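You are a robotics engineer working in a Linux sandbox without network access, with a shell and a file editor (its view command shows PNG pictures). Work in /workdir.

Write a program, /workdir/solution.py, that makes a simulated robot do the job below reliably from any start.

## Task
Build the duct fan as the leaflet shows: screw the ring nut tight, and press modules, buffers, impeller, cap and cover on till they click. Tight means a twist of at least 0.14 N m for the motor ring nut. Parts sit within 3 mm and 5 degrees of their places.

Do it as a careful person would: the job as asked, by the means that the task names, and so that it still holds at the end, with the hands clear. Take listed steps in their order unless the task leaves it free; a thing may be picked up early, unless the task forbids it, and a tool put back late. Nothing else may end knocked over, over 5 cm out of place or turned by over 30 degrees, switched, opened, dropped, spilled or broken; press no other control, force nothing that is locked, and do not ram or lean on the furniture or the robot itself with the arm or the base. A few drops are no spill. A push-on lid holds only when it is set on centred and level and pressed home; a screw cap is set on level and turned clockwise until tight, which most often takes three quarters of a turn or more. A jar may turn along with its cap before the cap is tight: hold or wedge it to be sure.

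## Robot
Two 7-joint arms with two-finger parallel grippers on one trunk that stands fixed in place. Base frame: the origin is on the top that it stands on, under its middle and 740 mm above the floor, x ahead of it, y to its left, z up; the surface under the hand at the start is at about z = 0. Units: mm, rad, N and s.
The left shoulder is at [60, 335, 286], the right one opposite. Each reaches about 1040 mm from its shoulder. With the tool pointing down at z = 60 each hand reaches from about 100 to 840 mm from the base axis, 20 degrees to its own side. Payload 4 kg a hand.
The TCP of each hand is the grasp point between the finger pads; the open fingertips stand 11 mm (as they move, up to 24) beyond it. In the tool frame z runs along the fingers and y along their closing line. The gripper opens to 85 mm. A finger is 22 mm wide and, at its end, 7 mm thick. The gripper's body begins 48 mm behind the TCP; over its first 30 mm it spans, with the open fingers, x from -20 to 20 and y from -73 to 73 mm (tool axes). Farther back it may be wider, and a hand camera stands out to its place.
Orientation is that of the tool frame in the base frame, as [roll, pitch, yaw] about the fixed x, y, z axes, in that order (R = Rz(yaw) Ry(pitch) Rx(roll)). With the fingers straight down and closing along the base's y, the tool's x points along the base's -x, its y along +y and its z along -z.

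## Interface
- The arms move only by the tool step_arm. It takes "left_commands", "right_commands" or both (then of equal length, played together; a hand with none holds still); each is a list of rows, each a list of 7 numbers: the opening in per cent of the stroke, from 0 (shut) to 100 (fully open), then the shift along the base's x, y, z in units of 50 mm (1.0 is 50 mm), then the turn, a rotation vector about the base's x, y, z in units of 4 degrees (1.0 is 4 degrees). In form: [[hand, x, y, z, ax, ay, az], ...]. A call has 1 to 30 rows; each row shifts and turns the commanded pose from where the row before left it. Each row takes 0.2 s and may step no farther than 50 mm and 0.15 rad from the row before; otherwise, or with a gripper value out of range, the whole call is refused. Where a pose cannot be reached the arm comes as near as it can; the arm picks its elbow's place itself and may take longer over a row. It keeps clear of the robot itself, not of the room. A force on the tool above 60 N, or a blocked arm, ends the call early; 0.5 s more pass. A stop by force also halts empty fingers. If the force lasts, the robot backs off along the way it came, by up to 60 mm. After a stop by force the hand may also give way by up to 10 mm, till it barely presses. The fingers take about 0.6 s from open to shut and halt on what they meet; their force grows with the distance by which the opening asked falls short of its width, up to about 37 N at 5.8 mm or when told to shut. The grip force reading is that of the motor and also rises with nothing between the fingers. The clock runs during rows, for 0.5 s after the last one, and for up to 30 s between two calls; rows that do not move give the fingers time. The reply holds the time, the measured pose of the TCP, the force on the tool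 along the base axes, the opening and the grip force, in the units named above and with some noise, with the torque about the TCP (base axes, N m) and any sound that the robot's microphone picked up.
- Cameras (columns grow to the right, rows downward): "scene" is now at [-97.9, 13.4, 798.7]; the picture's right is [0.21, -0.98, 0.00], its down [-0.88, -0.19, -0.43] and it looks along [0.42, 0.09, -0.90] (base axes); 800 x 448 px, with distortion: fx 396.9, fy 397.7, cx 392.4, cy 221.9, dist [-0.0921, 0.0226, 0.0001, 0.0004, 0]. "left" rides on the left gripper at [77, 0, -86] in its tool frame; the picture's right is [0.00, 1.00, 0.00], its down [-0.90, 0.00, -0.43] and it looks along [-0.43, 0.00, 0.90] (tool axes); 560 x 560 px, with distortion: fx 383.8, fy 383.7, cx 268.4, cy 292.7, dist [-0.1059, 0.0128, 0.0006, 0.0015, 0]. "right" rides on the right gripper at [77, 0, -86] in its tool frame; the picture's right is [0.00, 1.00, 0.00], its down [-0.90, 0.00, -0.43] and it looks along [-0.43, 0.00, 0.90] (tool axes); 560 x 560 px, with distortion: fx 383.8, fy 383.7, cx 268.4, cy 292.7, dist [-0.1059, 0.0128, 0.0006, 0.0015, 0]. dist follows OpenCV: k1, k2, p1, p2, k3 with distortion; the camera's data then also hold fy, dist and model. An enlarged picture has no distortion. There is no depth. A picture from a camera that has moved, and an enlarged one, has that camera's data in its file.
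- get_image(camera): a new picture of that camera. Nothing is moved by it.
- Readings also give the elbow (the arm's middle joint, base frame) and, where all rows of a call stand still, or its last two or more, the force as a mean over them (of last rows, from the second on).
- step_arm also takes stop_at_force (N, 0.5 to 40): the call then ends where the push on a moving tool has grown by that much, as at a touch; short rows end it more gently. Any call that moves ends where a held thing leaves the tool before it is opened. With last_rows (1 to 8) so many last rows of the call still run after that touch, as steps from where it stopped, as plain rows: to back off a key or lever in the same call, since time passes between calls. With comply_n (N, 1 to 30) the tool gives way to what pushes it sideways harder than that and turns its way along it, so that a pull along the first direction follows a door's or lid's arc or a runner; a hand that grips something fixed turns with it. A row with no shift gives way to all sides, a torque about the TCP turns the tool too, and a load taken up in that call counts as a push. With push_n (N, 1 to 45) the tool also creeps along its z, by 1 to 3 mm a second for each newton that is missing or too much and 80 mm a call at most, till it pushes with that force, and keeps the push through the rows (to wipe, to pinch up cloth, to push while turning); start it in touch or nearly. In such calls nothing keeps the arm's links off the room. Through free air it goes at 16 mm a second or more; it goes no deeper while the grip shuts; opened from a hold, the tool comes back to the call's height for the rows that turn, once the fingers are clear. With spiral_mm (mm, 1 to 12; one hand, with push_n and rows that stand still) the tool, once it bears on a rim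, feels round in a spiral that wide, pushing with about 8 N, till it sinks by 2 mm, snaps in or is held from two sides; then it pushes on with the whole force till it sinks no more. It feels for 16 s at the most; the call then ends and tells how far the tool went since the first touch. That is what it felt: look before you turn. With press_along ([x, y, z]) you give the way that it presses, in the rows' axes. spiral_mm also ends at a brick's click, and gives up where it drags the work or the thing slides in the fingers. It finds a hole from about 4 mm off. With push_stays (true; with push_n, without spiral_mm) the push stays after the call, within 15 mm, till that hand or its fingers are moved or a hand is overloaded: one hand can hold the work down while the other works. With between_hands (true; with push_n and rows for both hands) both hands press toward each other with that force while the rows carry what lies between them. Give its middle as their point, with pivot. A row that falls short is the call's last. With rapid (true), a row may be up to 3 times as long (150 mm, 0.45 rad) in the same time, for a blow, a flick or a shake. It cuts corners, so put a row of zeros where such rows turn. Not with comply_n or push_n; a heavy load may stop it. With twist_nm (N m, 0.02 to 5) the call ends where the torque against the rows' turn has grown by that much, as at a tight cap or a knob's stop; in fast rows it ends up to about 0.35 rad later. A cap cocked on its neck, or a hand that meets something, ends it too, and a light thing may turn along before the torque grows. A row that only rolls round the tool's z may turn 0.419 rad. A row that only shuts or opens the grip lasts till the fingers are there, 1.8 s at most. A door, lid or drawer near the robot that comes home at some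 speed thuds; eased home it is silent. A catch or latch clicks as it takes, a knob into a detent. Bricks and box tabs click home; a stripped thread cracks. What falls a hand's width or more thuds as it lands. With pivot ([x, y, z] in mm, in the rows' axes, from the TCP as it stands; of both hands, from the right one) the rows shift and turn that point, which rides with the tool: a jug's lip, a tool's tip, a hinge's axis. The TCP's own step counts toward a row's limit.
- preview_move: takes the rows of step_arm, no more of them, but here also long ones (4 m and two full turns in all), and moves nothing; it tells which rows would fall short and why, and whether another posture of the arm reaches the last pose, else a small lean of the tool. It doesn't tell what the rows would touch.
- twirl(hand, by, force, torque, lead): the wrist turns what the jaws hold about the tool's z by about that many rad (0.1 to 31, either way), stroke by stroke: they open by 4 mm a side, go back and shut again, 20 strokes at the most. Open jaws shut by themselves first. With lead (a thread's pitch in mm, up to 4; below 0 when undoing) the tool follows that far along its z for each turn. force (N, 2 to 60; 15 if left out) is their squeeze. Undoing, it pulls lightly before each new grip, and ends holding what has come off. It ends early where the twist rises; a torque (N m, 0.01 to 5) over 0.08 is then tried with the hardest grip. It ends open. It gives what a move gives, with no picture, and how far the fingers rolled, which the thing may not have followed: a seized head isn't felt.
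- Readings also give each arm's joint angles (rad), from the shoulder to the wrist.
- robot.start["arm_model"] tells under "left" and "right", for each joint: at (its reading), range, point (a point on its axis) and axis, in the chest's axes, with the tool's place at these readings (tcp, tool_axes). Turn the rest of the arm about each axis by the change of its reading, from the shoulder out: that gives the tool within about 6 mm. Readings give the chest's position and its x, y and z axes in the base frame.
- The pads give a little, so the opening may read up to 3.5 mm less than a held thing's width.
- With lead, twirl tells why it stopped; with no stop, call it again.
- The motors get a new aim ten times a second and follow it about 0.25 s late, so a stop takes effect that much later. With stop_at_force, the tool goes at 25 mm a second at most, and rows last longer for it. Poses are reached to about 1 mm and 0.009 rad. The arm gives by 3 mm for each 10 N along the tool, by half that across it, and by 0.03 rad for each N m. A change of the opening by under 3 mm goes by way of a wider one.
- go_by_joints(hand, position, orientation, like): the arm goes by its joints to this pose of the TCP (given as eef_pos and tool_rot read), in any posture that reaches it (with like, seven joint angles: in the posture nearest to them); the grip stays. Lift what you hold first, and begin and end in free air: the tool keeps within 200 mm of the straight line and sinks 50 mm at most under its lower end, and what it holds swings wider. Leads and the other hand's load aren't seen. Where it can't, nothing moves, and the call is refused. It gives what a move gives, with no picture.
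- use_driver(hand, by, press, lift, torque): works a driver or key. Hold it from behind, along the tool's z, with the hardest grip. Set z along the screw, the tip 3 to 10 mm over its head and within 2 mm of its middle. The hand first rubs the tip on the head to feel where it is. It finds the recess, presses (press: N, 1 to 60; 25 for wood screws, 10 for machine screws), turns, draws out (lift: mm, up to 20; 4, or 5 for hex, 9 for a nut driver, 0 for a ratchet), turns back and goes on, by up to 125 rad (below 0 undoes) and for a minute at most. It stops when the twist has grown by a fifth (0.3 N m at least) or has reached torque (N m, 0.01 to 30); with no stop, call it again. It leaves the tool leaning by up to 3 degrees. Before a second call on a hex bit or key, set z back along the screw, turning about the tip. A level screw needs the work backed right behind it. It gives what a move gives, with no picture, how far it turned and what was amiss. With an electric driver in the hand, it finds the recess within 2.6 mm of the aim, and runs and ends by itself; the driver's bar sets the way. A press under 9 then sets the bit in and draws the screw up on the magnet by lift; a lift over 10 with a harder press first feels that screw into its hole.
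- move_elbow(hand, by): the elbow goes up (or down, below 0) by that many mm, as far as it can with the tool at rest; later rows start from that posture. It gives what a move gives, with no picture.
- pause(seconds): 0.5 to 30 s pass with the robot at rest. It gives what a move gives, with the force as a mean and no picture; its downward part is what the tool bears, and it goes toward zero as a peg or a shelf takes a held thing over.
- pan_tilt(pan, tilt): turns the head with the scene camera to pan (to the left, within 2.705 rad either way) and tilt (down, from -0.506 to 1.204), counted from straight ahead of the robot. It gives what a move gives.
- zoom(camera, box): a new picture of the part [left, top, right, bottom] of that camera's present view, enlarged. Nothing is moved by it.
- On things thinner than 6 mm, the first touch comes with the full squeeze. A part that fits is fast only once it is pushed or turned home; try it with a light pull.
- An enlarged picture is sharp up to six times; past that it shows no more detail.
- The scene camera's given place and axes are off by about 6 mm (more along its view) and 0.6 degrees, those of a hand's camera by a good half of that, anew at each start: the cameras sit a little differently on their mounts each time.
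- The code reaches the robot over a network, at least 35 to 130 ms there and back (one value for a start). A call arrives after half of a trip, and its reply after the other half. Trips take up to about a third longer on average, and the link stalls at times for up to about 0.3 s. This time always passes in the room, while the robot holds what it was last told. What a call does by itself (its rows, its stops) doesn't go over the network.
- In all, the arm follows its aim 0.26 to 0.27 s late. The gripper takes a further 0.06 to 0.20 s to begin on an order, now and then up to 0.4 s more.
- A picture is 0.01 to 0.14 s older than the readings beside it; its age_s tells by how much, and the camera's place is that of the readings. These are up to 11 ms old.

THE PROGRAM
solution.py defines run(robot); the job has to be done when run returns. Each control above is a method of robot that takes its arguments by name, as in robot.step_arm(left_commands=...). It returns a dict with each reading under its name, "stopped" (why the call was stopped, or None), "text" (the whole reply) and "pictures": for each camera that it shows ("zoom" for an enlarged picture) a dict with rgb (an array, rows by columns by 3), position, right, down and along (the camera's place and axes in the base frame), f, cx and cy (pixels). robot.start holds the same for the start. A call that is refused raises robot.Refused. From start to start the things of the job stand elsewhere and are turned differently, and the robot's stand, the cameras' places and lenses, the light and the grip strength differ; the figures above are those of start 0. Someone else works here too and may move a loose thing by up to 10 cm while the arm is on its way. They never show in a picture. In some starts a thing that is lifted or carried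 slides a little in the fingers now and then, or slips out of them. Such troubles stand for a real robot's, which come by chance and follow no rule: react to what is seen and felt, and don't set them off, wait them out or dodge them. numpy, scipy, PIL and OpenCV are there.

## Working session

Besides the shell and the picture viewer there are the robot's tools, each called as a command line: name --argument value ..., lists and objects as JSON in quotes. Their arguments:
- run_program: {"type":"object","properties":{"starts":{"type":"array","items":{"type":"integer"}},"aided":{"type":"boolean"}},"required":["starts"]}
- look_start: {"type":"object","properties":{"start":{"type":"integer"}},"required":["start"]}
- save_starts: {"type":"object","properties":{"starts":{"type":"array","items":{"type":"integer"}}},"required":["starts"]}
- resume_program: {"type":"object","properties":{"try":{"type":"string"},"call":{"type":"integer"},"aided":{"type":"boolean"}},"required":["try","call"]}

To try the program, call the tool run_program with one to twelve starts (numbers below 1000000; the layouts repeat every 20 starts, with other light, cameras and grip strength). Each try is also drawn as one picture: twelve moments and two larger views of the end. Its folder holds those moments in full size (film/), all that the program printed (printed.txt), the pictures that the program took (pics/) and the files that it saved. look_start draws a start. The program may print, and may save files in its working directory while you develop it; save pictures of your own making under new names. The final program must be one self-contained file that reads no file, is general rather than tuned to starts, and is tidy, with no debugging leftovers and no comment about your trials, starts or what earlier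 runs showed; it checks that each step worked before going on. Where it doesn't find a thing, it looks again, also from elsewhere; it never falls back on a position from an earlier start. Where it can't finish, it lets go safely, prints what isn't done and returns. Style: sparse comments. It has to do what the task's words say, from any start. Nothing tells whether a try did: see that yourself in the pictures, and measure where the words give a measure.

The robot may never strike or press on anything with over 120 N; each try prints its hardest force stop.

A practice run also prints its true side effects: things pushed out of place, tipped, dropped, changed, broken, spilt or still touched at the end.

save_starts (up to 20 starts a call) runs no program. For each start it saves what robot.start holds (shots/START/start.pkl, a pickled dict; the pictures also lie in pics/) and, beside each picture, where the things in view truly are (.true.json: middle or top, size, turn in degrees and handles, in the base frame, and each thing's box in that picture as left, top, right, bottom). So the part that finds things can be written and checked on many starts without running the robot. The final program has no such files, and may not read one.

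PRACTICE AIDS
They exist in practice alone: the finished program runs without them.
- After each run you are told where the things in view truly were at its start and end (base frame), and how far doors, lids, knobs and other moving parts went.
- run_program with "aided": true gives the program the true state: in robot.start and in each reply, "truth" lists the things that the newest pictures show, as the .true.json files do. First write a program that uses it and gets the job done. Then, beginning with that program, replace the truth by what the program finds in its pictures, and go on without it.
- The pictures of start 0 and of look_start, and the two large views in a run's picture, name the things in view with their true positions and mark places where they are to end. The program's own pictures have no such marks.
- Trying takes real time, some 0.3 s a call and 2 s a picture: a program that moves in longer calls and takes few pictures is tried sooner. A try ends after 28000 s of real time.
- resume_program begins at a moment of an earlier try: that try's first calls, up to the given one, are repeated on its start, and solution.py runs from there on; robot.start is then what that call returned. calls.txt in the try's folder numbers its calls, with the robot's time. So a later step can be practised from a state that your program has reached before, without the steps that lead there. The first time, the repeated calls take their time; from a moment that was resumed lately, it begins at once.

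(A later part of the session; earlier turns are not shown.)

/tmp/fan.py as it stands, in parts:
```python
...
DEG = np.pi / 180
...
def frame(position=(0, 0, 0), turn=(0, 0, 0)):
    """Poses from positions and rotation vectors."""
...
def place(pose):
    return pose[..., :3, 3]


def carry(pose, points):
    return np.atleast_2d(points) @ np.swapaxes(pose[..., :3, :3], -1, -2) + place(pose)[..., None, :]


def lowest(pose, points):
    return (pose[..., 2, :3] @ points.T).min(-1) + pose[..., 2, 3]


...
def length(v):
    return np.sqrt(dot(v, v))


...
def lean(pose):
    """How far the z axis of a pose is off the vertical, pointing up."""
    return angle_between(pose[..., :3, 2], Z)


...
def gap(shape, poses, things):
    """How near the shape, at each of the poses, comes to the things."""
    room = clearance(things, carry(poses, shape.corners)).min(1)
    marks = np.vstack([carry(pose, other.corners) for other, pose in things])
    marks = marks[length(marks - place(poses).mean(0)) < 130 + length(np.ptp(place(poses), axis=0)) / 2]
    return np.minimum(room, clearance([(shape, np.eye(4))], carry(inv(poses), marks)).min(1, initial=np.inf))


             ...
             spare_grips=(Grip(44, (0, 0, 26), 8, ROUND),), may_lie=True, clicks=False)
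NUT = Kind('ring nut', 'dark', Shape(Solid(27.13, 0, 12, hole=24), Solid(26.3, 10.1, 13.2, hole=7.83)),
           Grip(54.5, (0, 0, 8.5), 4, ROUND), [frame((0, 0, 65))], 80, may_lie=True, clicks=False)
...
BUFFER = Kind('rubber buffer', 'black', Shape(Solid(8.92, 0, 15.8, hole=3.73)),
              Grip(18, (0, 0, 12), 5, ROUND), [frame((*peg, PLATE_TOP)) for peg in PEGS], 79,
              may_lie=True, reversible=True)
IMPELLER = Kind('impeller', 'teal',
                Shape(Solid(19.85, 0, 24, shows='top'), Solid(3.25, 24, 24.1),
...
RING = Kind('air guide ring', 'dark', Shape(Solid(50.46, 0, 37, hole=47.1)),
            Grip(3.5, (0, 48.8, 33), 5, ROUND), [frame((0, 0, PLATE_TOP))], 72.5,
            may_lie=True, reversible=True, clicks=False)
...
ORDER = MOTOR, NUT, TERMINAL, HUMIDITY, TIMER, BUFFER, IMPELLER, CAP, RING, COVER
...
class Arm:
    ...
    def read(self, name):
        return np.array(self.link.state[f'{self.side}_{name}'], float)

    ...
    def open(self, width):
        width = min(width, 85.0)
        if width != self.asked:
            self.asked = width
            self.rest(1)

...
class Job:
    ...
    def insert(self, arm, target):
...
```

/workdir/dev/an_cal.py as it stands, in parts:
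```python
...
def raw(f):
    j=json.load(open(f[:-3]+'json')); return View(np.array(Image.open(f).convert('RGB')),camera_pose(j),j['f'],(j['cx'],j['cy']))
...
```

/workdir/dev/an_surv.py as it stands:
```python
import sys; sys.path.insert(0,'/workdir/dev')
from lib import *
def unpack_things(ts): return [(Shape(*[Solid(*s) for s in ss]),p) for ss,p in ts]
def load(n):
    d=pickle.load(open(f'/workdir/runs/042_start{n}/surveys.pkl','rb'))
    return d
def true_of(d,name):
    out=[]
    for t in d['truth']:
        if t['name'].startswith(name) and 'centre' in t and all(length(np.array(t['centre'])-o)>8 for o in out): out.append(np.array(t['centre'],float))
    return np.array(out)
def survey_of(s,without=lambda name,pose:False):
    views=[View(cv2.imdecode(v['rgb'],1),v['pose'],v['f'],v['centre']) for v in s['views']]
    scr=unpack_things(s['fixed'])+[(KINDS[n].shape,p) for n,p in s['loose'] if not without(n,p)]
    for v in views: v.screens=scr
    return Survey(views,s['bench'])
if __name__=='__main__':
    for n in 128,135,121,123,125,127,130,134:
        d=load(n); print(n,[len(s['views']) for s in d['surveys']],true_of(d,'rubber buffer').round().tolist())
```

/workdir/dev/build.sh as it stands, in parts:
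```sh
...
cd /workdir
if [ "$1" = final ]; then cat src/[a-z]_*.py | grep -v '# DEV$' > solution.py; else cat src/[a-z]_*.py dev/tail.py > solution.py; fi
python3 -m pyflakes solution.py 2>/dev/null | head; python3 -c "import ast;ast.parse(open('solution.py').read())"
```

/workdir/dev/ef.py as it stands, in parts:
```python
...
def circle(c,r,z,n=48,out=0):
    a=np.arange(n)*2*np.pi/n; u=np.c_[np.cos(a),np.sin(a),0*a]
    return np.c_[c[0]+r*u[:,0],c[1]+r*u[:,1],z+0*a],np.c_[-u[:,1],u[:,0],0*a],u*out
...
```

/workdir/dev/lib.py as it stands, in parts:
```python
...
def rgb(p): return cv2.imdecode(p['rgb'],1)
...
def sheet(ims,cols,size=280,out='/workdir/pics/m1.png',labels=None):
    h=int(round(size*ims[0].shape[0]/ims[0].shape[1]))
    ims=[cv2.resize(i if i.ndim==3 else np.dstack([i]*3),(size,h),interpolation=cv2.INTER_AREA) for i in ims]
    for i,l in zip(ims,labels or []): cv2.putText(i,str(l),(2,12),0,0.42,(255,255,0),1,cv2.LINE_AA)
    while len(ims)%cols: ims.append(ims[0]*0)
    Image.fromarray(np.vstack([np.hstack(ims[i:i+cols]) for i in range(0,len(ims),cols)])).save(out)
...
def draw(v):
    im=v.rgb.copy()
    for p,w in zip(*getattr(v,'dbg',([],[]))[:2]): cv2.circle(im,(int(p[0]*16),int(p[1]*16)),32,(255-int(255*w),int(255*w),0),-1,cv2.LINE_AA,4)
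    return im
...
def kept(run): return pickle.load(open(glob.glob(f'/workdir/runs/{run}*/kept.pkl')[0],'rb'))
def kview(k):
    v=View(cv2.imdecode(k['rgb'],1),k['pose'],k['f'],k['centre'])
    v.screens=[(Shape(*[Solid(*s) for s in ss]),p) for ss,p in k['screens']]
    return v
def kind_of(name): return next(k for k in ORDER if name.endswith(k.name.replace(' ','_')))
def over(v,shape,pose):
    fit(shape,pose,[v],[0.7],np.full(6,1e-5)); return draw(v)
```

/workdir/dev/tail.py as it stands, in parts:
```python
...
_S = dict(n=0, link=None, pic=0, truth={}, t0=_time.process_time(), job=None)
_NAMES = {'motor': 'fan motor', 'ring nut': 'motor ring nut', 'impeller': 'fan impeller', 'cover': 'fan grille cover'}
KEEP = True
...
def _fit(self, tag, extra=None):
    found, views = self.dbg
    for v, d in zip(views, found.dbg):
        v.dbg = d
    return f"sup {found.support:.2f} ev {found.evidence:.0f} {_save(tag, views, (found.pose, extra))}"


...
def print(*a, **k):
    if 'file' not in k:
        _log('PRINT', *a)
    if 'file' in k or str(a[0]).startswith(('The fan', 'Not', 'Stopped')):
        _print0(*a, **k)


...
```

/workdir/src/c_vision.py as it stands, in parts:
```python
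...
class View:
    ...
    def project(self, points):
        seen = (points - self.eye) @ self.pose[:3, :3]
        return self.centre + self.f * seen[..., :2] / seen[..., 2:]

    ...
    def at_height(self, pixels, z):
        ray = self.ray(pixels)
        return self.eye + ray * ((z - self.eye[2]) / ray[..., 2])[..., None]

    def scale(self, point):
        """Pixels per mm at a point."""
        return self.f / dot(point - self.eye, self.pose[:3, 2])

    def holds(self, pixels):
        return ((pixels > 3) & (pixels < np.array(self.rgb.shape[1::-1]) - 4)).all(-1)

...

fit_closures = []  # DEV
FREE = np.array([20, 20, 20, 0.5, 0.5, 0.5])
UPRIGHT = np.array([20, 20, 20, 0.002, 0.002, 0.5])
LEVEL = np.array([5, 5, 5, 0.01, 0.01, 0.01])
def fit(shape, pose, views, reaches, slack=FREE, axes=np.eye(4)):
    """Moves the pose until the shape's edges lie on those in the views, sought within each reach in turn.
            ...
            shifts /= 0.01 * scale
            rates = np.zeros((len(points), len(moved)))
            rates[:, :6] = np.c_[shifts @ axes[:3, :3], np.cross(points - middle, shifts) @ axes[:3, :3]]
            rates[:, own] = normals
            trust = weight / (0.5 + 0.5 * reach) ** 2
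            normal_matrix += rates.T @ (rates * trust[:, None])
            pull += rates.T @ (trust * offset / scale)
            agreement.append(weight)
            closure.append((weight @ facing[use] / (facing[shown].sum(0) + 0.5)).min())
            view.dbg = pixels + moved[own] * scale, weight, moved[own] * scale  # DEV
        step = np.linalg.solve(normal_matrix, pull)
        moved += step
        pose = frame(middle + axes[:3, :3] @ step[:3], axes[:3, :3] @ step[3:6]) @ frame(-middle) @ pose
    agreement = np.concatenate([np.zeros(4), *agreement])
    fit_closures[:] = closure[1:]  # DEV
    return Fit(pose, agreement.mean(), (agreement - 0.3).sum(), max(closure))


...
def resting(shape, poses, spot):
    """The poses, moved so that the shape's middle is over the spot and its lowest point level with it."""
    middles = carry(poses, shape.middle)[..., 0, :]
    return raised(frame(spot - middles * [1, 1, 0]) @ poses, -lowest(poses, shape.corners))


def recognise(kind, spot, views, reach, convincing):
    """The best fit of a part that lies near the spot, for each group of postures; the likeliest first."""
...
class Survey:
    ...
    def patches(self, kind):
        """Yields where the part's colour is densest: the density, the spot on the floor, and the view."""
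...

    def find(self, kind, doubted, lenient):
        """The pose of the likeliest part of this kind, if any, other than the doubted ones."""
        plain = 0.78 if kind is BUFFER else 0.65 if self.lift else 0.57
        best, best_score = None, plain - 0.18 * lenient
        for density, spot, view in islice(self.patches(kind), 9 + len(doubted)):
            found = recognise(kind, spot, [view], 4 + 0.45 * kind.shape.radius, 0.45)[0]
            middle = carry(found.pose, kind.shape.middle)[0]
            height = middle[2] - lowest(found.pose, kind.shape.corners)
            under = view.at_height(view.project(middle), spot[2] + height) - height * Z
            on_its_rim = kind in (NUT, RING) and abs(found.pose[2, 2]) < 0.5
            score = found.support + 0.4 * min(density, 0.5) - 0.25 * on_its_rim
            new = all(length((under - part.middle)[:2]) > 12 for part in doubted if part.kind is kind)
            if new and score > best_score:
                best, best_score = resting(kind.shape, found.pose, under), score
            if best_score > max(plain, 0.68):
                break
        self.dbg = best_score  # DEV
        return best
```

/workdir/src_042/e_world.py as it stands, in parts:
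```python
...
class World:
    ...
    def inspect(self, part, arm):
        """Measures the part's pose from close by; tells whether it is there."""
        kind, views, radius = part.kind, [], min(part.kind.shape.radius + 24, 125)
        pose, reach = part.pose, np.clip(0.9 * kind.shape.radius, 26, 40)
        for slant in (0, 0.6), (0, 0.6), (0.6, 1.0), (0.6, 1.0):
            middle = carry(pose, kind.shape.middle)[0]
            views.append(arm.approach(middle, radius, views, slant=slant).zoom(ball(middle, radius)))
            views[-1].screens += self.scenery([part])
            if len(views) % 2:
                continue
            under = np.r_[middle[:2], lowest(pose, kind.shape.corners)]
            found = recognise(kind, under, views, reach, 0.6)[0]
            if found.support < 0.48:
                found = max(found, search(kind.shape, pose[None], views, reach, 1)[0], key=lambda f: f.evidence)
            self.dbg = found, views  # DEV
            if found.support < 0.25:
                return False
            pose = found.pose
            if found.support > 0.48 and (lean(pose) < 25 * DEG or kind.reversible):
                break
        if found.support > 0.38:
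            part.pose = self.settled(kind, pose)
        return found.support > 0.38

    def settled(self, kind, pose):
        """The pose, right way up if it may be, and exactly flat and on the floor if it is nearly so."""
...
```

View /workdir/pics/m1.png

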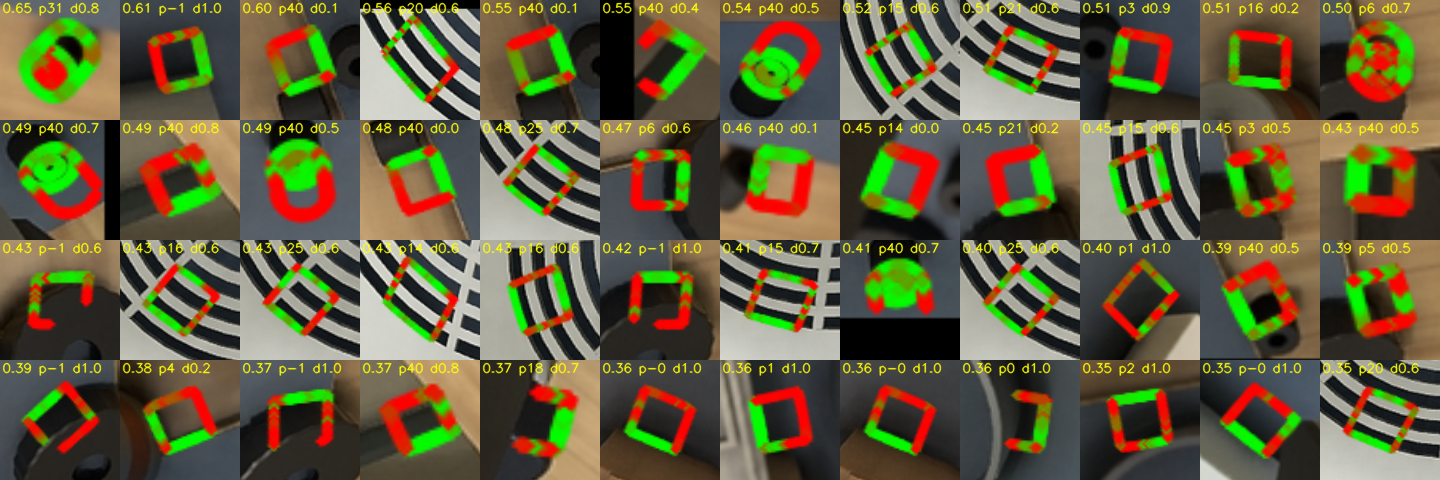

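```bash
cd /workdir; cat > dev/an_surv5.py <<'EOF'
import sys; sys.path.insert(0,'/workdir/dev')
from an_surv import *
N={'motor': 'fan motor', 'ring nut': 'motor ring nut', 'impeller': 'fan impeller', 'cover': 'fan grille cover'}
out=[]
for n in map(int,sys.argv[2:]):
    d=load(n); full=max((s['loose'] for s in d['surveys']),key=len)
    for si,s in enumerate(d['surveys']):
        if len(s['views'])==1 and si%2: continue
        if len(s['views'])>1 and si: continue
        s=dict(s,loose=full)
        for kind in ORDER:
          if kind is BUFFER: continue
          T=true_of(d,N.get(kind.name,kind.name))
          if not len(T): continue
          sv=survey_of(s,lambda name,p:name==kind.name)
          for density,spot,v in islice(sv.patches(kind),4):
            f=recognise(kind,spot,[v],4+0.45*kind.shape.radius,0.45)[0]
            mid=carry(f.pose,kind.shape.middle)[0]
            h=mid[2]-lowest(f.pose,kind.shape.corners)
            under=v.at_height(v.project(mid),spot[2]+h)-h*Z
            pose=resting(kind.shape,f.pose,under)
            err=length((T-under)[:,:2]).min()
            pen=gap(kind.shape,pose[None],v.screens)[0]
            px=v.project(mid); r=v.scale(mid)*kind.shape.radius*1.6
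            crop=cv2.warpAffine(over(v,kind.shape,f.pose),np.array([[60/r,0,60-px[0]*60/r],[0,60/r,60-px[1]*60/r]]),(120,120),flags=cv2.INTER_AREA)
            out.append(dict(kind=kind.name,n=n,si=si,head=len(s['views'])>1,err=err,density=density,sup=f.support,ev=f.evidence,clo=f.closure,pen=pen,lean=lean(f.pose)/DEG,crop=crop,under=under,rim=kind in (NUT,RING) and abs(f.pose[2,2])<0.5))
    pickle.dump(out,open(sys.argv[1],'wb'))
EOF
export OMP_NUM_THREADS=1
(timeout 570 python3 dev/an_surv5.py /tmp/e1.pkl 128 135 121 123 &  timeout 570 python3 dev/an_surv5.py /tmp/e2.pkl 125 127 130 134; wait)
cat > dev/an_surv6.py <<'EOF'
import sys; sys.path.insert(0,'/workdir/dev')
from lib import *
C=pickle.load(open('/tmp/e1.pkl','rb'))+pickle.load(open('/tmp/e2.pkl','rb'))
print({c['n'] for c in C})
for c in C:
    c['old']=c['sup']+0.4*min(c['density'],0.5)-0.25*c['rim']; c['new']=c['clo']+0.4*min(c['density'],0.5)-0.25*c['rim']
for kind in ORDER:
    K=[c for c in C if c['kind']==kind.name]
    if not K: continue
    best={}
    for c in K:
        if c['err']<12 and c['old']>best.get((c['n'],c['si']),dict(old=-1))['old']: best[c['n'],c['si']]=c
    print(kind.name)
    for key in 'old','new':
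        H=[c[key] for c in best.values() if c['head']]; T=[c[key] for c in best.values() if not c['head']]; F=sorted([c[key] for c in K if c['err']>kind.shape.radius*1.5])[::-1]
        print('  ',key,'head',np.sort(H)[:4],'hand',len(T),np.percentile(T,[5,20,50]) if T else '','false',len(F),np.array(F[:8]))
EOF
python3 dev/an_surv6.py
```

```text
{128, 130, 134, 135, 121, 125, 127}
motor
   old head [0.58 0.59 0.66 0.73] hand 11 [0.52 0.62 0.71] false 181 [0.73 0.71 0.7  0.68 0.68 0.68 0.67 0.66]
   new head [0.47 0.58 0.63 0.63] hand 11 [0.27 0.35 0.58] false 181 [0.54 0.48 0.37 0.34 0.34 0.33 0.33 0.32]
ring nut
   old head [0.72 0.8  0.8  0.81] hand 21 [0.53 0.7  0.76] false 177 [0.81 0.78 0.73 0.68 0.6  0.57 0.56 0.51]
   new head [0.6  0.62 0.64 0.69] hand 21 [0.37 0.65 0.69] false 177 [0.39 0.38 0.3  0.3  0.28 0.27 0.26 0.25]
terminal block
   old head [0.84 0.85 0.91 0.94] hand 17 [0.64 0.69 0.78] false 7 [0.6  0.57 0.55 0.49 0.44 0.38 0.32]
   new head [0.68 0.77 0.83 0.84] hand 17 [0.2  0.43 0.68] false 7 [0.28 0.24 0.23 0.22 0.17 0.1  0.09]
humidity module
   old head [0.64 0.74 0.81 0.9 ] hand 15 [0.59 0.71 0.87] false 3 [0.47 0.4  0.34]
   new head [0.49 0.68 0.81 0.88] hand 15 [0.3  0.64 0.75] false 3 [0.41 0.16 0.07]
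timer module
   old head [0.57 0.83 0.89 0.91] hand 20 [0.59 0.74 0.81] false 7 [0.56 0.49 0.47 0.42 0.4  0.39 0.39]
   new head [0.52 0.73 0.79 0.86] hand 20 [0.32 0.65 0.72] false 7 [0.35 0.3  0.27 0.17 0.17 0.15 0.12]
impeller
   old head [0.87 0.87 0.88 0.89] hand 20 [0.37 0.62 0.83] false 5 [0.23 0.23 0.21 0.19 0.05]
   new head [0.86 0.86 0.87 0.87] hand 20 [0.09 0.2  0.76] false 5 [0.21 0.19 0.15 0.12 0.05]
shaft cap
   old head [0.72 0.83 0.85 0.87] hand 20 [0.7  0.82 0.86] false 10 [0.61 0.61 0.56 0.53 0.28 0.2  0.2  0.06]
   new head [0.68 0.74 0.79 0.8 ] hand 20 [0.55 0.61 0.75] false 10 [0.2  0.2  0.2  0.17 0.15 0.09 0.08 0.06]
air guide ring
   old head [0.92 0.94 0.95 0.95] hand 21 [0.44 0.47 0.52] false 124 [0.67 0.59 0.58 0.58 0.56 0.56 0.56 0.55]
   new head [0.82 0.84 0.88 0.9 ] hand 21 [0.26 0.32 0.38] false 124 [0.32 0.31 0.27 0.22 0.22 0.21 0.21 0.21]
cover
   old head [0.78 0.89 0.9  0.95] hand 20 [0.55 0.66 0.91] false 44 [0.9  0.87 0.87 0.85 0.83 0.83 0.71 0.69]
   new head [0.42 0.47 0.5  0.72] hand 20 [0.19 0.36 0.76] false 44 [0.35 0.28 0.25 0.24 0.19 0.17 0.17 0.16]
```

```bash
cd /workdir; cat >> dev/an_surv6.py <<'EOF'
ims=[];labs=[]
for name in 'air guide ring','cover','motor','impeller':
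    best={}
    for c in C:
        if c['kind']==name and c['err']<12 and c['old']>best.get((c['n'],c['si']),dict(old=-1))['old']: best[c['n'],c['si']]=c
    L=sorted(best.values(),key=lambda c:c['new'])[:12]
    ims+=[c['crop'] for c in L]; labs+=[f"{c['new']:.2f} s{c['sup']:.2f} {'H' if c['head'] else ''}" for c in L]
L=sorted([c for c in C if c['err']>1.5*KINDS[c['kind']].shape.radius],key=lambda c:-c['new'])[:12]
ims+=[c['crop'] for c in L]; labs+=[f"{c['new']:.2f} {c['kind']}" for c in L]
sheet(ims,12,120,labels=labs)
EOF
python3 dev/an_surv6.py >/dev/null
```

```text
(no output)
```

View /workdir/pics/m1.png

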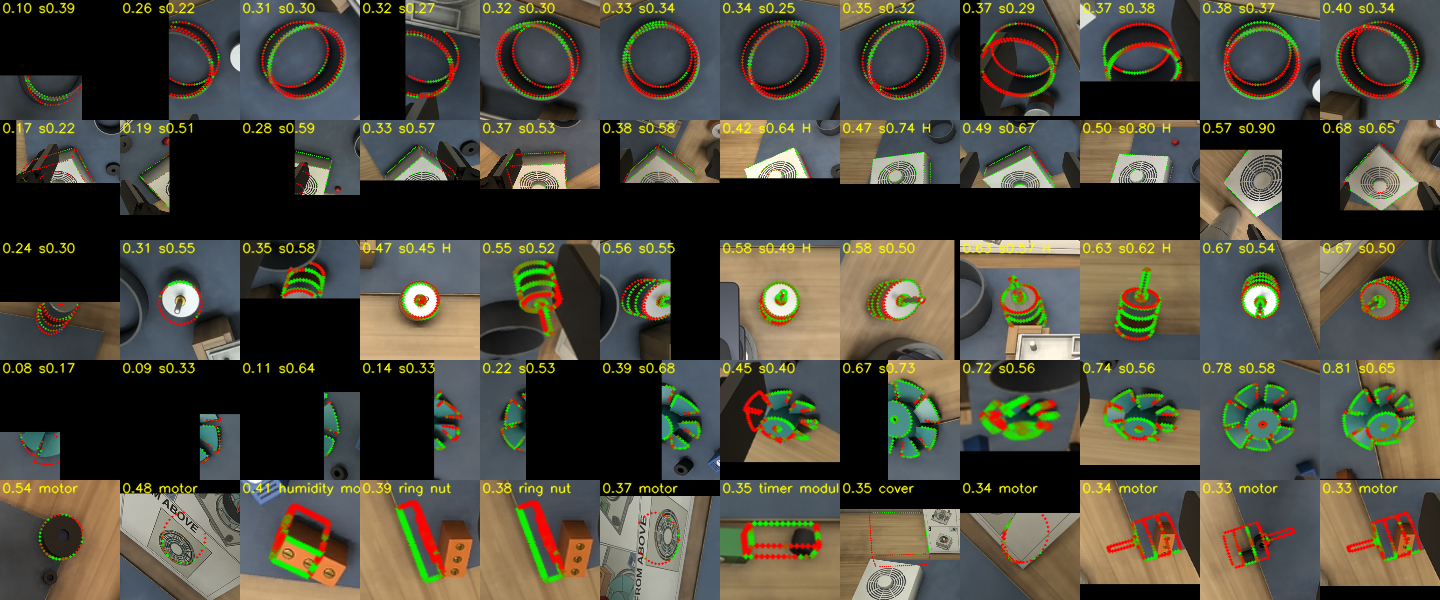

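```bash
cd /workdir; python3 - <<'EOF'
import sys; sys.path.insert(0,'dev'); from sub import sub
sub('src/c_vision.py',
"""(weight @ facing[use] / (facing[shown].sum(0) + 0.5)).min())""","""(2 * weight @ facing[use] / (facing[use].sum(0) + facing[shown].sum(0) + 1)).min())""")
EOF
cat > dev/an_ring2.py <<'EOF'
import sys; sys.path.insert(0,'/workdir/dev')
from an_surv import *
ims=[];labs=[]
for n in 128,135,121,125:
    d=load(n); T=true_of(d,'air guide ring')[0]; k=0
    for s in d['surveys']:
        if len(s['views'])>1 or k>=2: continue
        sv=survey_of(s,lambda name,p:name=='air guide ring'); v=sv.views[0]
        pose=frame(T-[0,0,18.5])
        if not v.holds(v.project(carry(pose,RING.shape.corners))).all(): continue
        k+=1
        density,spot,_=next(iter(sorted(islice(sv.patches(RING),3),key=lambda p:length(p[1]-T))))
        a=recognise(RING,spot,[v],4+0.45*RING.shape.radius,0.45)[0]
        b=fit(RING.shape,pose,[v],np.geomspace(2,0.8,6),UPRIGHT)
        print(n,spot-T,a.support,place(a.pose)-place(pose),lean(a.pose)/DEG,b.support,place(b.pose)-place(pose))
        for f in a,b:
            mid=T; px=v.project(mid); r=v.scale(mid)*80
            ims.append(cv2.warpAffine(over(v,RING.shape,f.pose),np.array([[180/r,0,180-px[0]*180/r],[0,180/r,180-px[1]*180/r]]),(360,360))); labs.append(f'{f.support:.2f}')
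sheet(ims[:8],4,360,labels=labs)
EOF
OMP_NUM_THREADS=1 python3 dev/an_ring2.py
```

```text
128 [ -9.83 -26.1  -19.  ] 0.31711255085628554 [ 0.4  -3.32 -8.93] 0.02213370379959902 0.7245314013192496 [ 0.06 -0.03 -0.27]
128 [ -9.65 -26.06 -19.  ] 0.2630964396389224 [ 0.05 -1.9  -8.28] 0.029409356167813254 0.7112978112630056 [-0.11  0.34 -0.19]
135 [ -1.23  10.51 -19.  ] 0.33192853632560454 [7.17 3.99 4.12] 11.384499348327644 0.7078961885051763 [ 0.37  0.13 -0.73]
135 [ 26.56  20.29 -19.  ] 0.23241020161598122 [ 4.09  1.14 -1.09] 0.013134601314239887 0.6753790845940775 [ 0.28  0.07 -0.52]
121 [-22.35  23.98 -19.  ] 0.3879298234220936 [-1.06  1.2   0.2 ] 5.275835670805749 0.6804874552774658 [-0.32  0.8  -0.01]
121 [-22.32  22.03 -19.  ] 0.301276708252547 [-1.08  3.7  -9.62] 0.02185171414018198 0.6772014026518046 [ 0.12  0.72 -0.15]
125 [-31.3   -5.44 -19.  ] 0.2983643669888152 [-3.6  -0.47 -9.54] 0.020487432233537866 0.7137205142955629 [-0.86  0.26 -0.42]
125 [-28.37  -7.28 -19.  ] 0.301647197905152 [-3.14  0.05 -9.85] 0.009346071530374608 0.7036934920722931 [-1.    0.36 -0.58]
```

View /workdir/pics/m1.png

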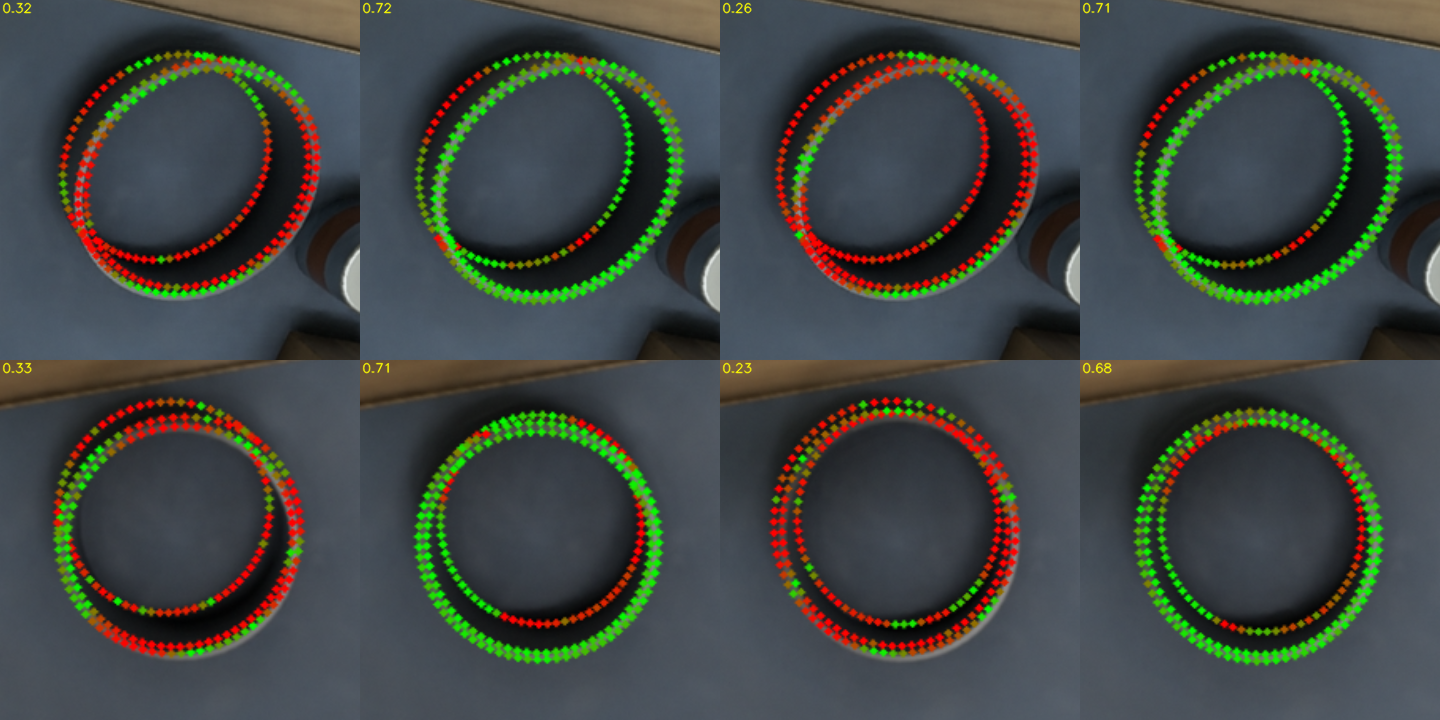

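```bash
cd /workdir; python3 - <<'EOF'
import sys; sys.path.insert(0,'dev'); from sub import sub
s=open('src/c_vision.py').read()
i=s.index('    def find(self, kind, doubted, lenient):')
s=s[:i]+'''    def find(self, kind, doubted, lenient):
        """The pose of the likeliest part of this kind, if any, other than the doubted ones."""
        shape = kind.shape
        best, best_score = None, (0.64 if kind is BUFFER else 0.58 if self.lift else 0.5) - 0.18 * lenient
        for density, spot, view in islice(self.patches(kind), 9 + len(doubted)):
            found = recognise(kind, spot, [view], 4 + 0.45 * shape.radius, 0.45)[0]
            middle = carry(found.pose, shape.middle)[0]
            height = middle[2] - lowest(found.pose, shape.corners)
            under = view.at_height(view.project(middle), spot[2] + height) - height * Z
            pose = resting(shape, found.pose, under)
            closure = max(found.closure, fit(shape, pose, [view], np.geomspace(3, 0.8, 6), LEVEL).closure)
            on_its_rim = kind in (NUT, RING) and abs(pose[2, 2]) < 0.5
            score = closure + 0.4 * min(density, 0.5) - 0.25 * on_its_rim
            new = all(length((under - part.middle)[:2]) > 12 for part in doubted if part.kind is kind)
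            if new and score > best_score:
                best, best_score = pose, score
            if best_score > 0.72:
                break
        self.dbg = best_score  # DEV
        return best
'''
open('src/c_vision.py','w').write(s)
EOF
cat > dev/an_insp.py <<'EOF'
import sys; sys.path.insert(0,'/workdir/dev')
from lib import *
N={'motor': 'fan motor', 'ring nut': 'motor ring nut', 'impeller': 'fan impeller', 'cover': 'fan grille cover'}
out=[]
for f in sorted(sum((glob.glob(f'/workdir/runs/{r}*/kept.pkl') for r in sys.argv[2:]),[])):
    K=pickle.load(open(f,'rb')) or {}
    for name,k in K.items():
        if 'inspect' not in name: continue
        kind=kind_of(name); views=[kview(v) for v in k['views']]; pose=k['extra'][0]
        r=fit(kind.shape,pose,views,[1.2,1,0.8]); mid=carry(pose,kind.shape.middle)[0]
        T=[t['centre'] for t in k['truth'] or [] if t['name'].startswith(N.get(kind.name,kind.name)) and 'centre' in t]
        err=length(np.array(T)-mid).min() if T else 999
        crops=[cv2.resize(draw(v),(160,160),interpolation=cv2.INTER_AREA) for v in views[:2]]
        out.append(dict(run=f.split('/')[-2],name=name,kind=kind.name,sup=r.support,ev=r.evidence,clo=list(fan.fit_closures),err=err,lean=lean(pose)/DEG,z=mid[2],crop=np.hstack(crops)))
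pickle.dump(out,open(sys.argv[1],'wb'))
EOF
export OMP_NUM_THREADS=1; python3 -c "
import sys; sys.path.insert(0,'dev'); import lib"; ls runs/*/kept.pkl | cut -d/ -f2 | cut -c1-3 | uniq -c | tr '\n' ' '
(timeout 560 python3 dev/an_insp.py /tmp/i1.pkl 042 041 040 039 038 &  timeout 560 python3 dev/an_insp.py /tmp/i2.pkl 037 036 035 034 033 032; wait)
cat > dev/an_insp2.py <<'EOF'
import sys; sys.path.insert(0,'/workdir/dev')
from lib import *
C=pickle.load(open('/tmp/i1.pkl','rb'))+pickle.load(open('/tmp/i2.pkl','rb'))
for c in C: c['max']=max(c['clo'],default=0); c['mean']=np.mean(c['clo']) if c['clo'] else 0
for kind in ORDER:
    K=[c for c in C if c['kind']==kind.name]; T=[c for c in K if c['err']<5]; F=[c for c in K if c['err']>=5 and c['sup']>0.3]
    print(kind.name,len(T),len(F))
    for k in 'sup','max','mean': print('   ',k,'true',np.sort([c[k] for c in T])[:6],np.median([c[k] for c in T]).round(2),'false',np.sort([c[k] for c in F])[::-1][:9])
F=sorted([c for c in C if c['err']>=5],key=lambda c:-c['mean'])[:16]; T=sorted([c for c in C if c['err']<5],key=lambda c:c['mean'])[:8]
sheet([c['crop'] for c in F+T],4,320,labels=[f"{c['run']} {c['name'][:4]} m{c['mean']:.2f} s{c['sup']:.2f} e{c['err']:.0f}" for c in F+T])
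EOF
python3 dev/an_insp2.py
```

```text
      4 018       1 019       8 020       2 024       2 027      10 028       4 032       9 034       8 035       8 036       8 038       8 040       8 041       8 042 motor 66 3
    sup true [0.52 0.55 0.56 0.57 0.59 0.59] 0.66 false [0.45 0.35 0.3 ]
    max true [0.52 0.56 0.57 0.57 0.57 0.58] 0.65 false [0.43 0.38 0.28]
    mean true [0.46 0.49 0.52 0.52 0.54 0.54] 0.62 false [0.39 0.32 0.21]
ring nut 59 0
    sup true [0.56 0.57 0.57 0.58 0.59 0.59] 0.62 false []
    max true [0.53 0.56 0.56 0.56 0.58 0.58] 0.62 false []
    mean true [0.52 0.52 0.53 0.53 0.54 0.55] 0.59 false []
terminal block 69 0
    sup true [0.56 0.59 0.63 0.64 0.64 0.66] 0.74 false []
    max true [0.51 0.58 0.62 0.64 0.65 0.65] 0.72 false []
    mean true [0.46 0.53 0.57 0.57 0.58 0.59] 0.7 false []
humidity module 79 0
    sup true [0.61 0.66 0.72 0.74 0.74 0.75] 0.82 false []
    max true [0.57 0.6  0.62 0.63 0.63 0.63] 0.75 false []
    mean true [0.51 0.52 0.54 0.55 0.55 0.57] 0.7 false []
timer module 79 0
    sup true [0.57 0.6  0.6  0.62 0.62 0.62] 0.79 false []
    max true [0.56 0.57 0.57 0.57 0.59 0.59] 0.72 false []
    mean true [0.47 0.5  0.51 0.52 0.52 0.53] 0.67 false []
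rubber buffer 255 25
    sup true [0.57 0.59 0.6  0.63 0.63 0.64] 0.78 false [0.85 0.8  0.76 0.65 0.61 0.6  0.59 0.55 0.53]
    max true [0.54 0.6  0.6  0.6  0.6  0.6 ] 0.77 false [0.36 0.34 0.28 0.25 0.23 0.16 0.13 0.11 0.09]
    mean true [0.45 0.45 0.46 0.48 0.49 0.52] 0.72 false [0.34 0.21 0.19 0.15 0.1  0.07 0.07 0.06 0.06]
impeller 45 0
    sup true [0.58 0.59 0.6  0.61 0.62 0.63] 0.68 false []
    max true [0.57 0.58 0.59 0.62 0.62 0.62] 0.68 false []
    mean true [0.55 0.55 0.56 0.56 0.58 0.58] 0.65 false []
shaft cap 46 0
    sup true [0.58 0.6  0.62 0.64 0.67 0.68] 0.73 false []
    max true [0.54 0.56 0.56 0.61 0.64 0.64] 0.72 false []
    mean true [0.52 0.53 0.55 0.56 0.62 0.62] 0.69 false []
air guide ring 45 0
    sup true [0.58 0.59 0.59 0.59 0.59 0.6 ] 0.64 false []
    max true [0.55 0.55 0.55 0.56 0.56 0.56] 0.6 false []
    mean true [0.49 0.49 0.51 0.52 0.53 0.54] 0.58 false []
cover 62 0
    sup true [0.56 0.59 0.64 0.66 0.68 0.68] 0.75 false []
    max true [0.55 0.6  0.6  0.6  0.62 0.63] 0.72 false []
    mean true [0.44 0.52 0.53 0.56 0.58 0.59] 0.67 false []
```

View /workdir/pics/m1.png

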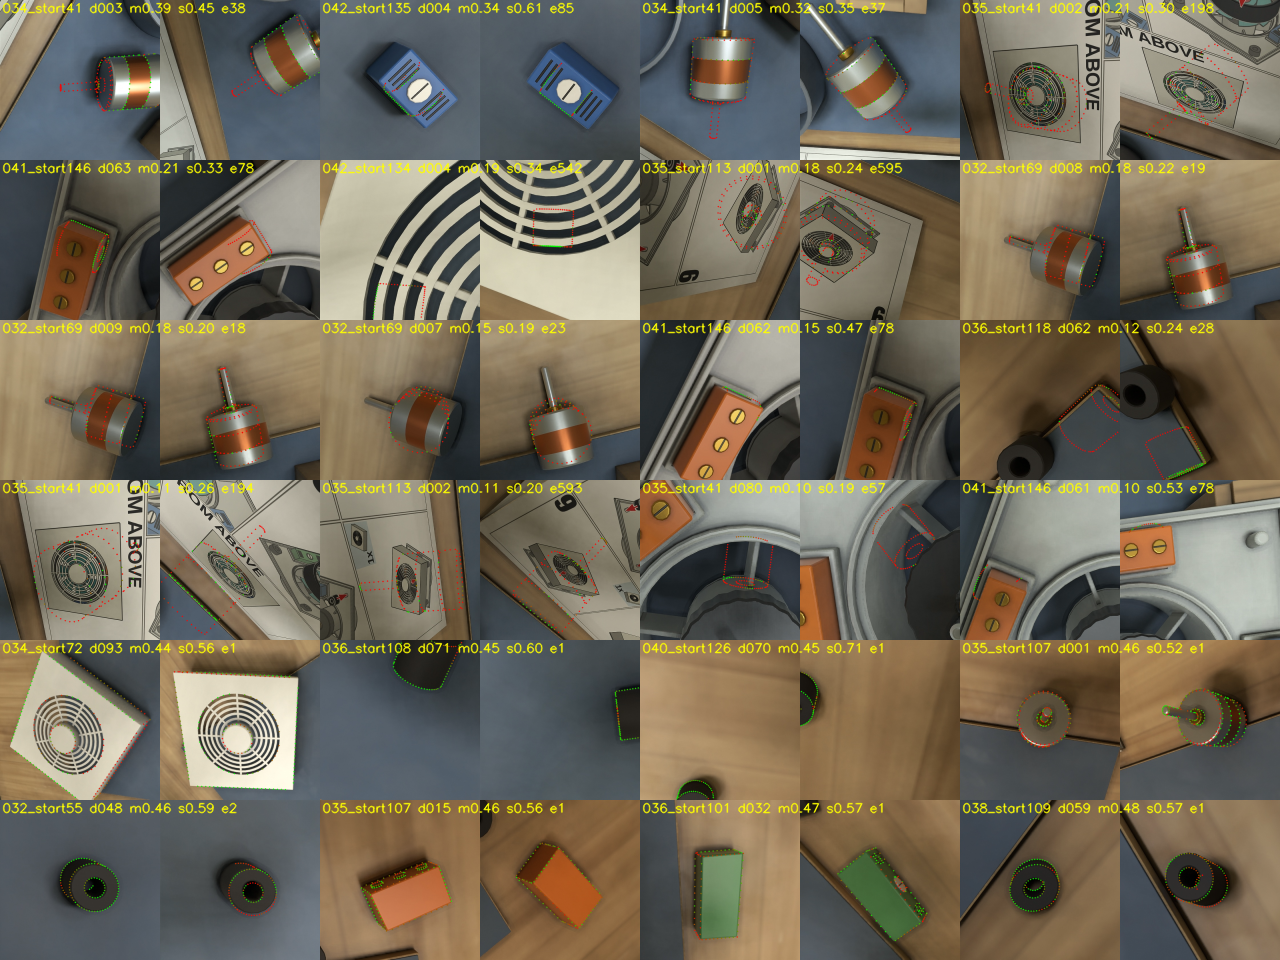

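```bash
cd /workdir; python3 - <<'EOF'
import sys; sys.path.insert(0,'dev'); from sub import sub
sub('src/e_world.py',
"""            if found.support < 0.48:
                found = max(""","""            if found.closure < 0.48:
                found = max(""",
"""            if found.support < 0.25:
                return False
            pose = found.pose
            if found.support > 0.48 and (lean(pose) < 25 * DEG or kind.reversible):
                break
        if found.support > 0.38:
            part.pose = self.settled(kind, pose)
        return found.support > 0.38
""","""            if found.closure < 0.22:
                return False
            pose = found.pose
            if found.closure > 0.48 and (lean(pose) < 25 * DEG or kind.reversible):
                break
        if found.closure > 0.39:
            part.pose = self.settled(kind, pose)
        return found.closure > 0.39
""")
sub('src/c_vision.py',"""    fit_closures[:] = closure[1:]  # DEV
""","","""fit_closures = []  # DEV
""","")
sub('dev/tail.py','sup {found.support:.2f} ev','sup {found.support:.2f} clo {found.closure:.2f} ev')
EOF
grep -i leaflet runs/042_start135/printed.txt | head; python3 - <<'EOF'
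import json,glob
for n in range(20):
    f=glob.glob(f'/workdir/shots/{n}/**/*scene*.true.json',recursive=True)
    T=json.load(open(f[0])); T=T if isinstance(T,list) else T.get('things',T)
    h=[t for t in T if t['name']=='fan housing'][0]['centre']
    for t in T:
        if 'leaflet' in t['name']: print(n,h,t)
EOF
cat dev/an_cal.py | head -30
```

```text
0 [325.0, 125.0, 44.0] {'name': 'duct fan leaflet', 'centre': [670.0, 125.0, 133.0], 'size': [420.0, 193.0, 265.0], 'yaw': -90.0, 'tilt': 0, 'foot_top_z': [0.0, 265.0], 'box': [326, -22, 521, 129]}
1 [325.0, 25.0, 44.0] {'name': 'duct fan leaflet', 'centre': [680.0, 52.0, 133.0], 'size': [420.0, 193.0, 265.0], 'yaw': -91.0, 'tilt': 0, 'foot_top_z': [0.0, 265.0], 'box': [293, 16, 466, 138]}
2 [325.0, 25.0, 44.0] {'name': 'duct fan leaflet', 'centre': [670.0, 25.0, 133.0], 'size': [420.0, 193.0, 265.0], 'yaw': -90.0, 'tilt': 0, 'foot_top_z': [0.0, 265.0], 'box': [284, 54, 435, 161]}
3 [325.0, 225.0, 44.0] {'name': 'duct fan leaflet', 'centre': [678.0, 239.0, 133.0], 'size': [420.0, 193.0, 265.0], 'yaw': -91.0, 'tilt': 0, 'foot_top_z': [0.0, 265.0], 'box': [339, 40, 487, 167]}
4 [325.0, 75.0, 44.0] {'name': 'duct fan leaflet', 'centre': [674.0, 68.0, 133.0], 'size': [420.0, 193.0, 265.0], 'yaw': -91.0, 'tilt': 0, 'foot_top_z': [0.0, 265.0], 'box': [354, 16, 527, 154]}
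5 [275.0, -25.0, 44.0] {'name': 'duct fan leaflet', 'centre': [620.0, -25.0, 133.0], 'size': [420.0, 193.0, 265.0], 'yaw': -90.0, 'tilt': 0, 'foot_top_z': [0.0, 265.0], 'box': [381, 48, 568, 188]}
6 [325.0, 25.0, 44.0] {'name': 'duct fan leaflet', 'centre': [682.0, 42.0, 133.0], 'size': [420.0, 193.0, 265.0], 'yaw': -90.0, 'tilt': 0, 'foot_top_z': [0.0, 265.0], 'box': [360, 109, 503, 214]}
7 [325.0, 125.0, 44.0] {'name': 'duct fan leaflet', 'centre': [675.0, 110.0, 133.0], 'size': [420.0, 193.0, 265.0], 'yaw': -91.0, 'tilt': 0, 'foot_top_z': [0.0, 265.0], 'box': [354, -18, 528, 122]}
8 [325.0, 125.0, 44.0] {'name': 'duct fan leaflet', 'centre': [676.0, 123.0, 133.0], 'size': [420.0, 193.0, 265.0], 'yaw': -91.0, 'tilt': 0, 'foot_top_z': [0.0, 265.0], 'box': [291, -7, 454, 115]}
9 [325.0, 25.0, 44.0] {'name': 'duct fan leaflet', 'centre': [679.0, 23.0, 133.0], 'size': [420.0, 193.0, 265.0], 'yaw': -90.0, 'tilt': 0, 'foot_top_z': [0.0, 265.0], 'box': [283, 48, 441, 163]}
10 [325.0, 25.0, 44.0] {'name': 'duct fan leaflet', 'centre': [681.0, 53.0, 133.0], 'size': [420.0, 193.0, 265.0], 'yaw': -90.0, 'tilt': 0, 'foot_top_z': [0.0, 265.0], 'box': [372, 10, 568, 164]}
11 [325.0, 25.0, 44.0] {'name': 'duct fan leaflet', 'centre': [677.0, 35.0, 133.0], 'size': [420.0, 193.0, 265.0], 'yaw': -91.0, 'tilt': 0, 'foot_top_z': [0.0, 265.0], 'box': [323, 49, 473, 157]}
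12 [325.0, 25.0, 44.0] {'name': 'duct fan leaflet', 'centre': [671.0, 37.0, 133.0], 'size': [420.0, 193.0, 265.0], 'yaw': -91.0, 'tilt': 0, 'foot_top_z': [0.0, 265.0], 'box': [315, 21, 502, 159]}
13 [325.0, 25.0, 44.0] {'name': 'duct fan leaflet', 'centre': [673.0, 4.0, 133.0], 'size': [420.0, 193.0, 265.0], 'yaw': -91.0, 'tilt': 0, 'foot_top_z': [0.0, 265.0], 'box': [346, 58, 496, 167]}
14 [325.0, -25.0, 44.0] {'name': 'duct fan leaflet', 'centre': [675.0, -34.0, 133.0], 'size': [420.0, 193.0, 265.0], 'yaw': -88.0, 'tilt': 0, 'foot_top_z': [0.0, 265.0], 'box': [309, 53, 455, 161]}
15 [275.0, -125.0, 44.0] {'name': 'duct fan leaflet', 'centre': [627.0, -161.0, 133.0], 'size': [420.0, 193.0, 265.0], 'yaw': -91.0, 'tilt': 0, 'foot_top_z': [0.0, 265.0], 'box': [277, 1, 460, 148]}
16 [325.0, 25.0, 44.0] {'name': 'duct fan leaflet', 'centre': [670.0, 25.0, 133.0], 'size': [420.0, 193.0, 265.0], 'yaw': -90.0, 'tilt': 0, 'foot_top_z': [0.0, 265.0], 'box': [297, -5, 493, 128]}
17 [325.0, 25.0, 44.0] {'name': 'duct fan leaflet', 'centre': [670.0, 25.0, 133.0], 'size': [420.0, 193.0, 265.0], 'yaw': -90.0, 'tilt': 0, 'foot_top_z': [0.0, 265.0], 'box': [360, 31, 542, 165]}
18 [275.0, -25.0, 44.0] {'name': 'duct fan leaflet', 'centre': [620.0, -25.0, 133.0], 'size': [420.0, 193.0, 265.0], 'yaw': -90.0, 'tilt': 0, 'foot_top_z': [0.0, 265.0], 'box': [381, 24, 582, 173]}
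19 [325.0, 25.0, 44.0] {'name': 'duct fan leaflet', 'centre': [675.0, 34.0, 133.0], 'size': [420.0, 193.0, 265.0], 'yaw': -91.0, 'tilt': 0, 'foot_top_z': [0.0, 265.0], 'box': [326, 75, 463, 174]}
import sys; sys.path.insert(0,'/workdir/dev')
from lib import *
import re
def zooms(run):
    calls=[l.split() for l in open(run+'/calls.txt') if l.strip()[0].isdigit()]
    zf=sorted(glob.glob(run+'/pics/*zoom.png')); z=[int(c[0]) for c in calls if c[-1]=='zoom']
    return dict(zip(z,zf))
def raw(f):
    j=json.load(open(f[:-3]+'json')); return View(np.array(Image.open(f).convert('RGB')),camera_pose(j),j['f'],(j['cx'],j['cy']))
def cal_views(run):
    zs=zooms(run); out={}; cur=None
    for l in open(run+'/log.txt'):
        if '] CALIBRATE' in l: cur=[]
        m=re.match(r'\[ *(\d+).*zoom \{.camera.: .(left|right)',l)
        if m and cur is not None: cur.append(zs[int(m[1])])
        m=re.search(r'calibrated (\w+) \[(.*?)\]',l)
        if m: out[m[1]]=(cur,np.array(m[2].split(),float)); cur=None
        if 'SURVEY' in l: break
    return out
if __name__=='__main__':
  res={}
  for run in sys.argv[1:]:
    for side,(files,h) in cal_views(run).items():
        housing=frame(np.round(h/25)*25)
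        S=[]
        for f in files:
            v=raw(f); found=sight_housing(v,housing)
            if found.support>0.45: S.append((v,found.pose,found.support))
        res[run,side]=(housing,[(v.pose,v.f,v.centre,p,s) for v,p,s in S])
        print(run,side,len(S),[round(s,2) for *_,s in S],flush=True)
```

View /workdir/start0/pics/000_scene.png

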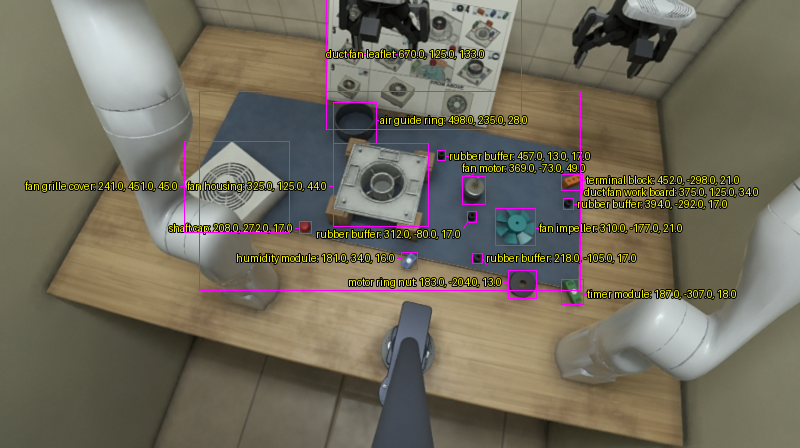

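```bash
cd /workdir; cat > dev/an_leaf2.py <<'EOF'
import sys; sys.path.insert(0,'/workdir/dev')
from an_surv import *
from an_cal import raw
ims=[]
def show(v,t):
    im=v.rgb.copy(); P=frame(np.array(t['centre'])*[1,1,0],Z*(t['yaw']+90)*DEG)
    for top,col in (96.5,(255,0,0)),(-96.5+135,(0,255,0)):
        q=carry(P,np.array([(-96.5,-210,0),(-96.5,210,0),(top,210,265),(top,-210,265)]))
        pts=np.vstack([np.linspace(a,b,60) for a,b in zip(q,np.roll(q,-1,0))]); pts=pts[v.scale(pts)>0]
        for p in v.project(pts): 
            if abs(p).max()<2000: cv2.circle(im,(int(p[0]),int(p[1])),1,col,-1)
    return cv2.resize(im,(700,int(700*im.shape[0]/im.shape[1])))[:700]
def pad(im): return np.pad(im,((0,700-len(im)),(0,0),(0,0)))
d=load(135); t=[t for t in d['truth'] if 'leaflet' in t['name']][0]; print(t)
ims.append(pad(show(raw('runs/042_start135/pics/170_zoom.png'),t)))
d=load(125); t=[t for t in d['truth'] if 'leaflet' in t['name']][0]
v=survey_of(d['surveys'][0]).views[4]; ims.append(pad(show(v,t)))
Image.fromarray(np.hstack(ims)).save('pics/m1.png')
EOF
OMP_NUM_THREADS=1 python3 dev/an_leaf2.py
```

```text
{'name': 'duct fan leaflet', 'centre': [627.0, -161.0, 133.0], 'size': [420.0, 193.0, 265.0], 'yaw': -91.0, 'tilt': 0, 'foot_top_z': [0.0, 265.0]}
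```

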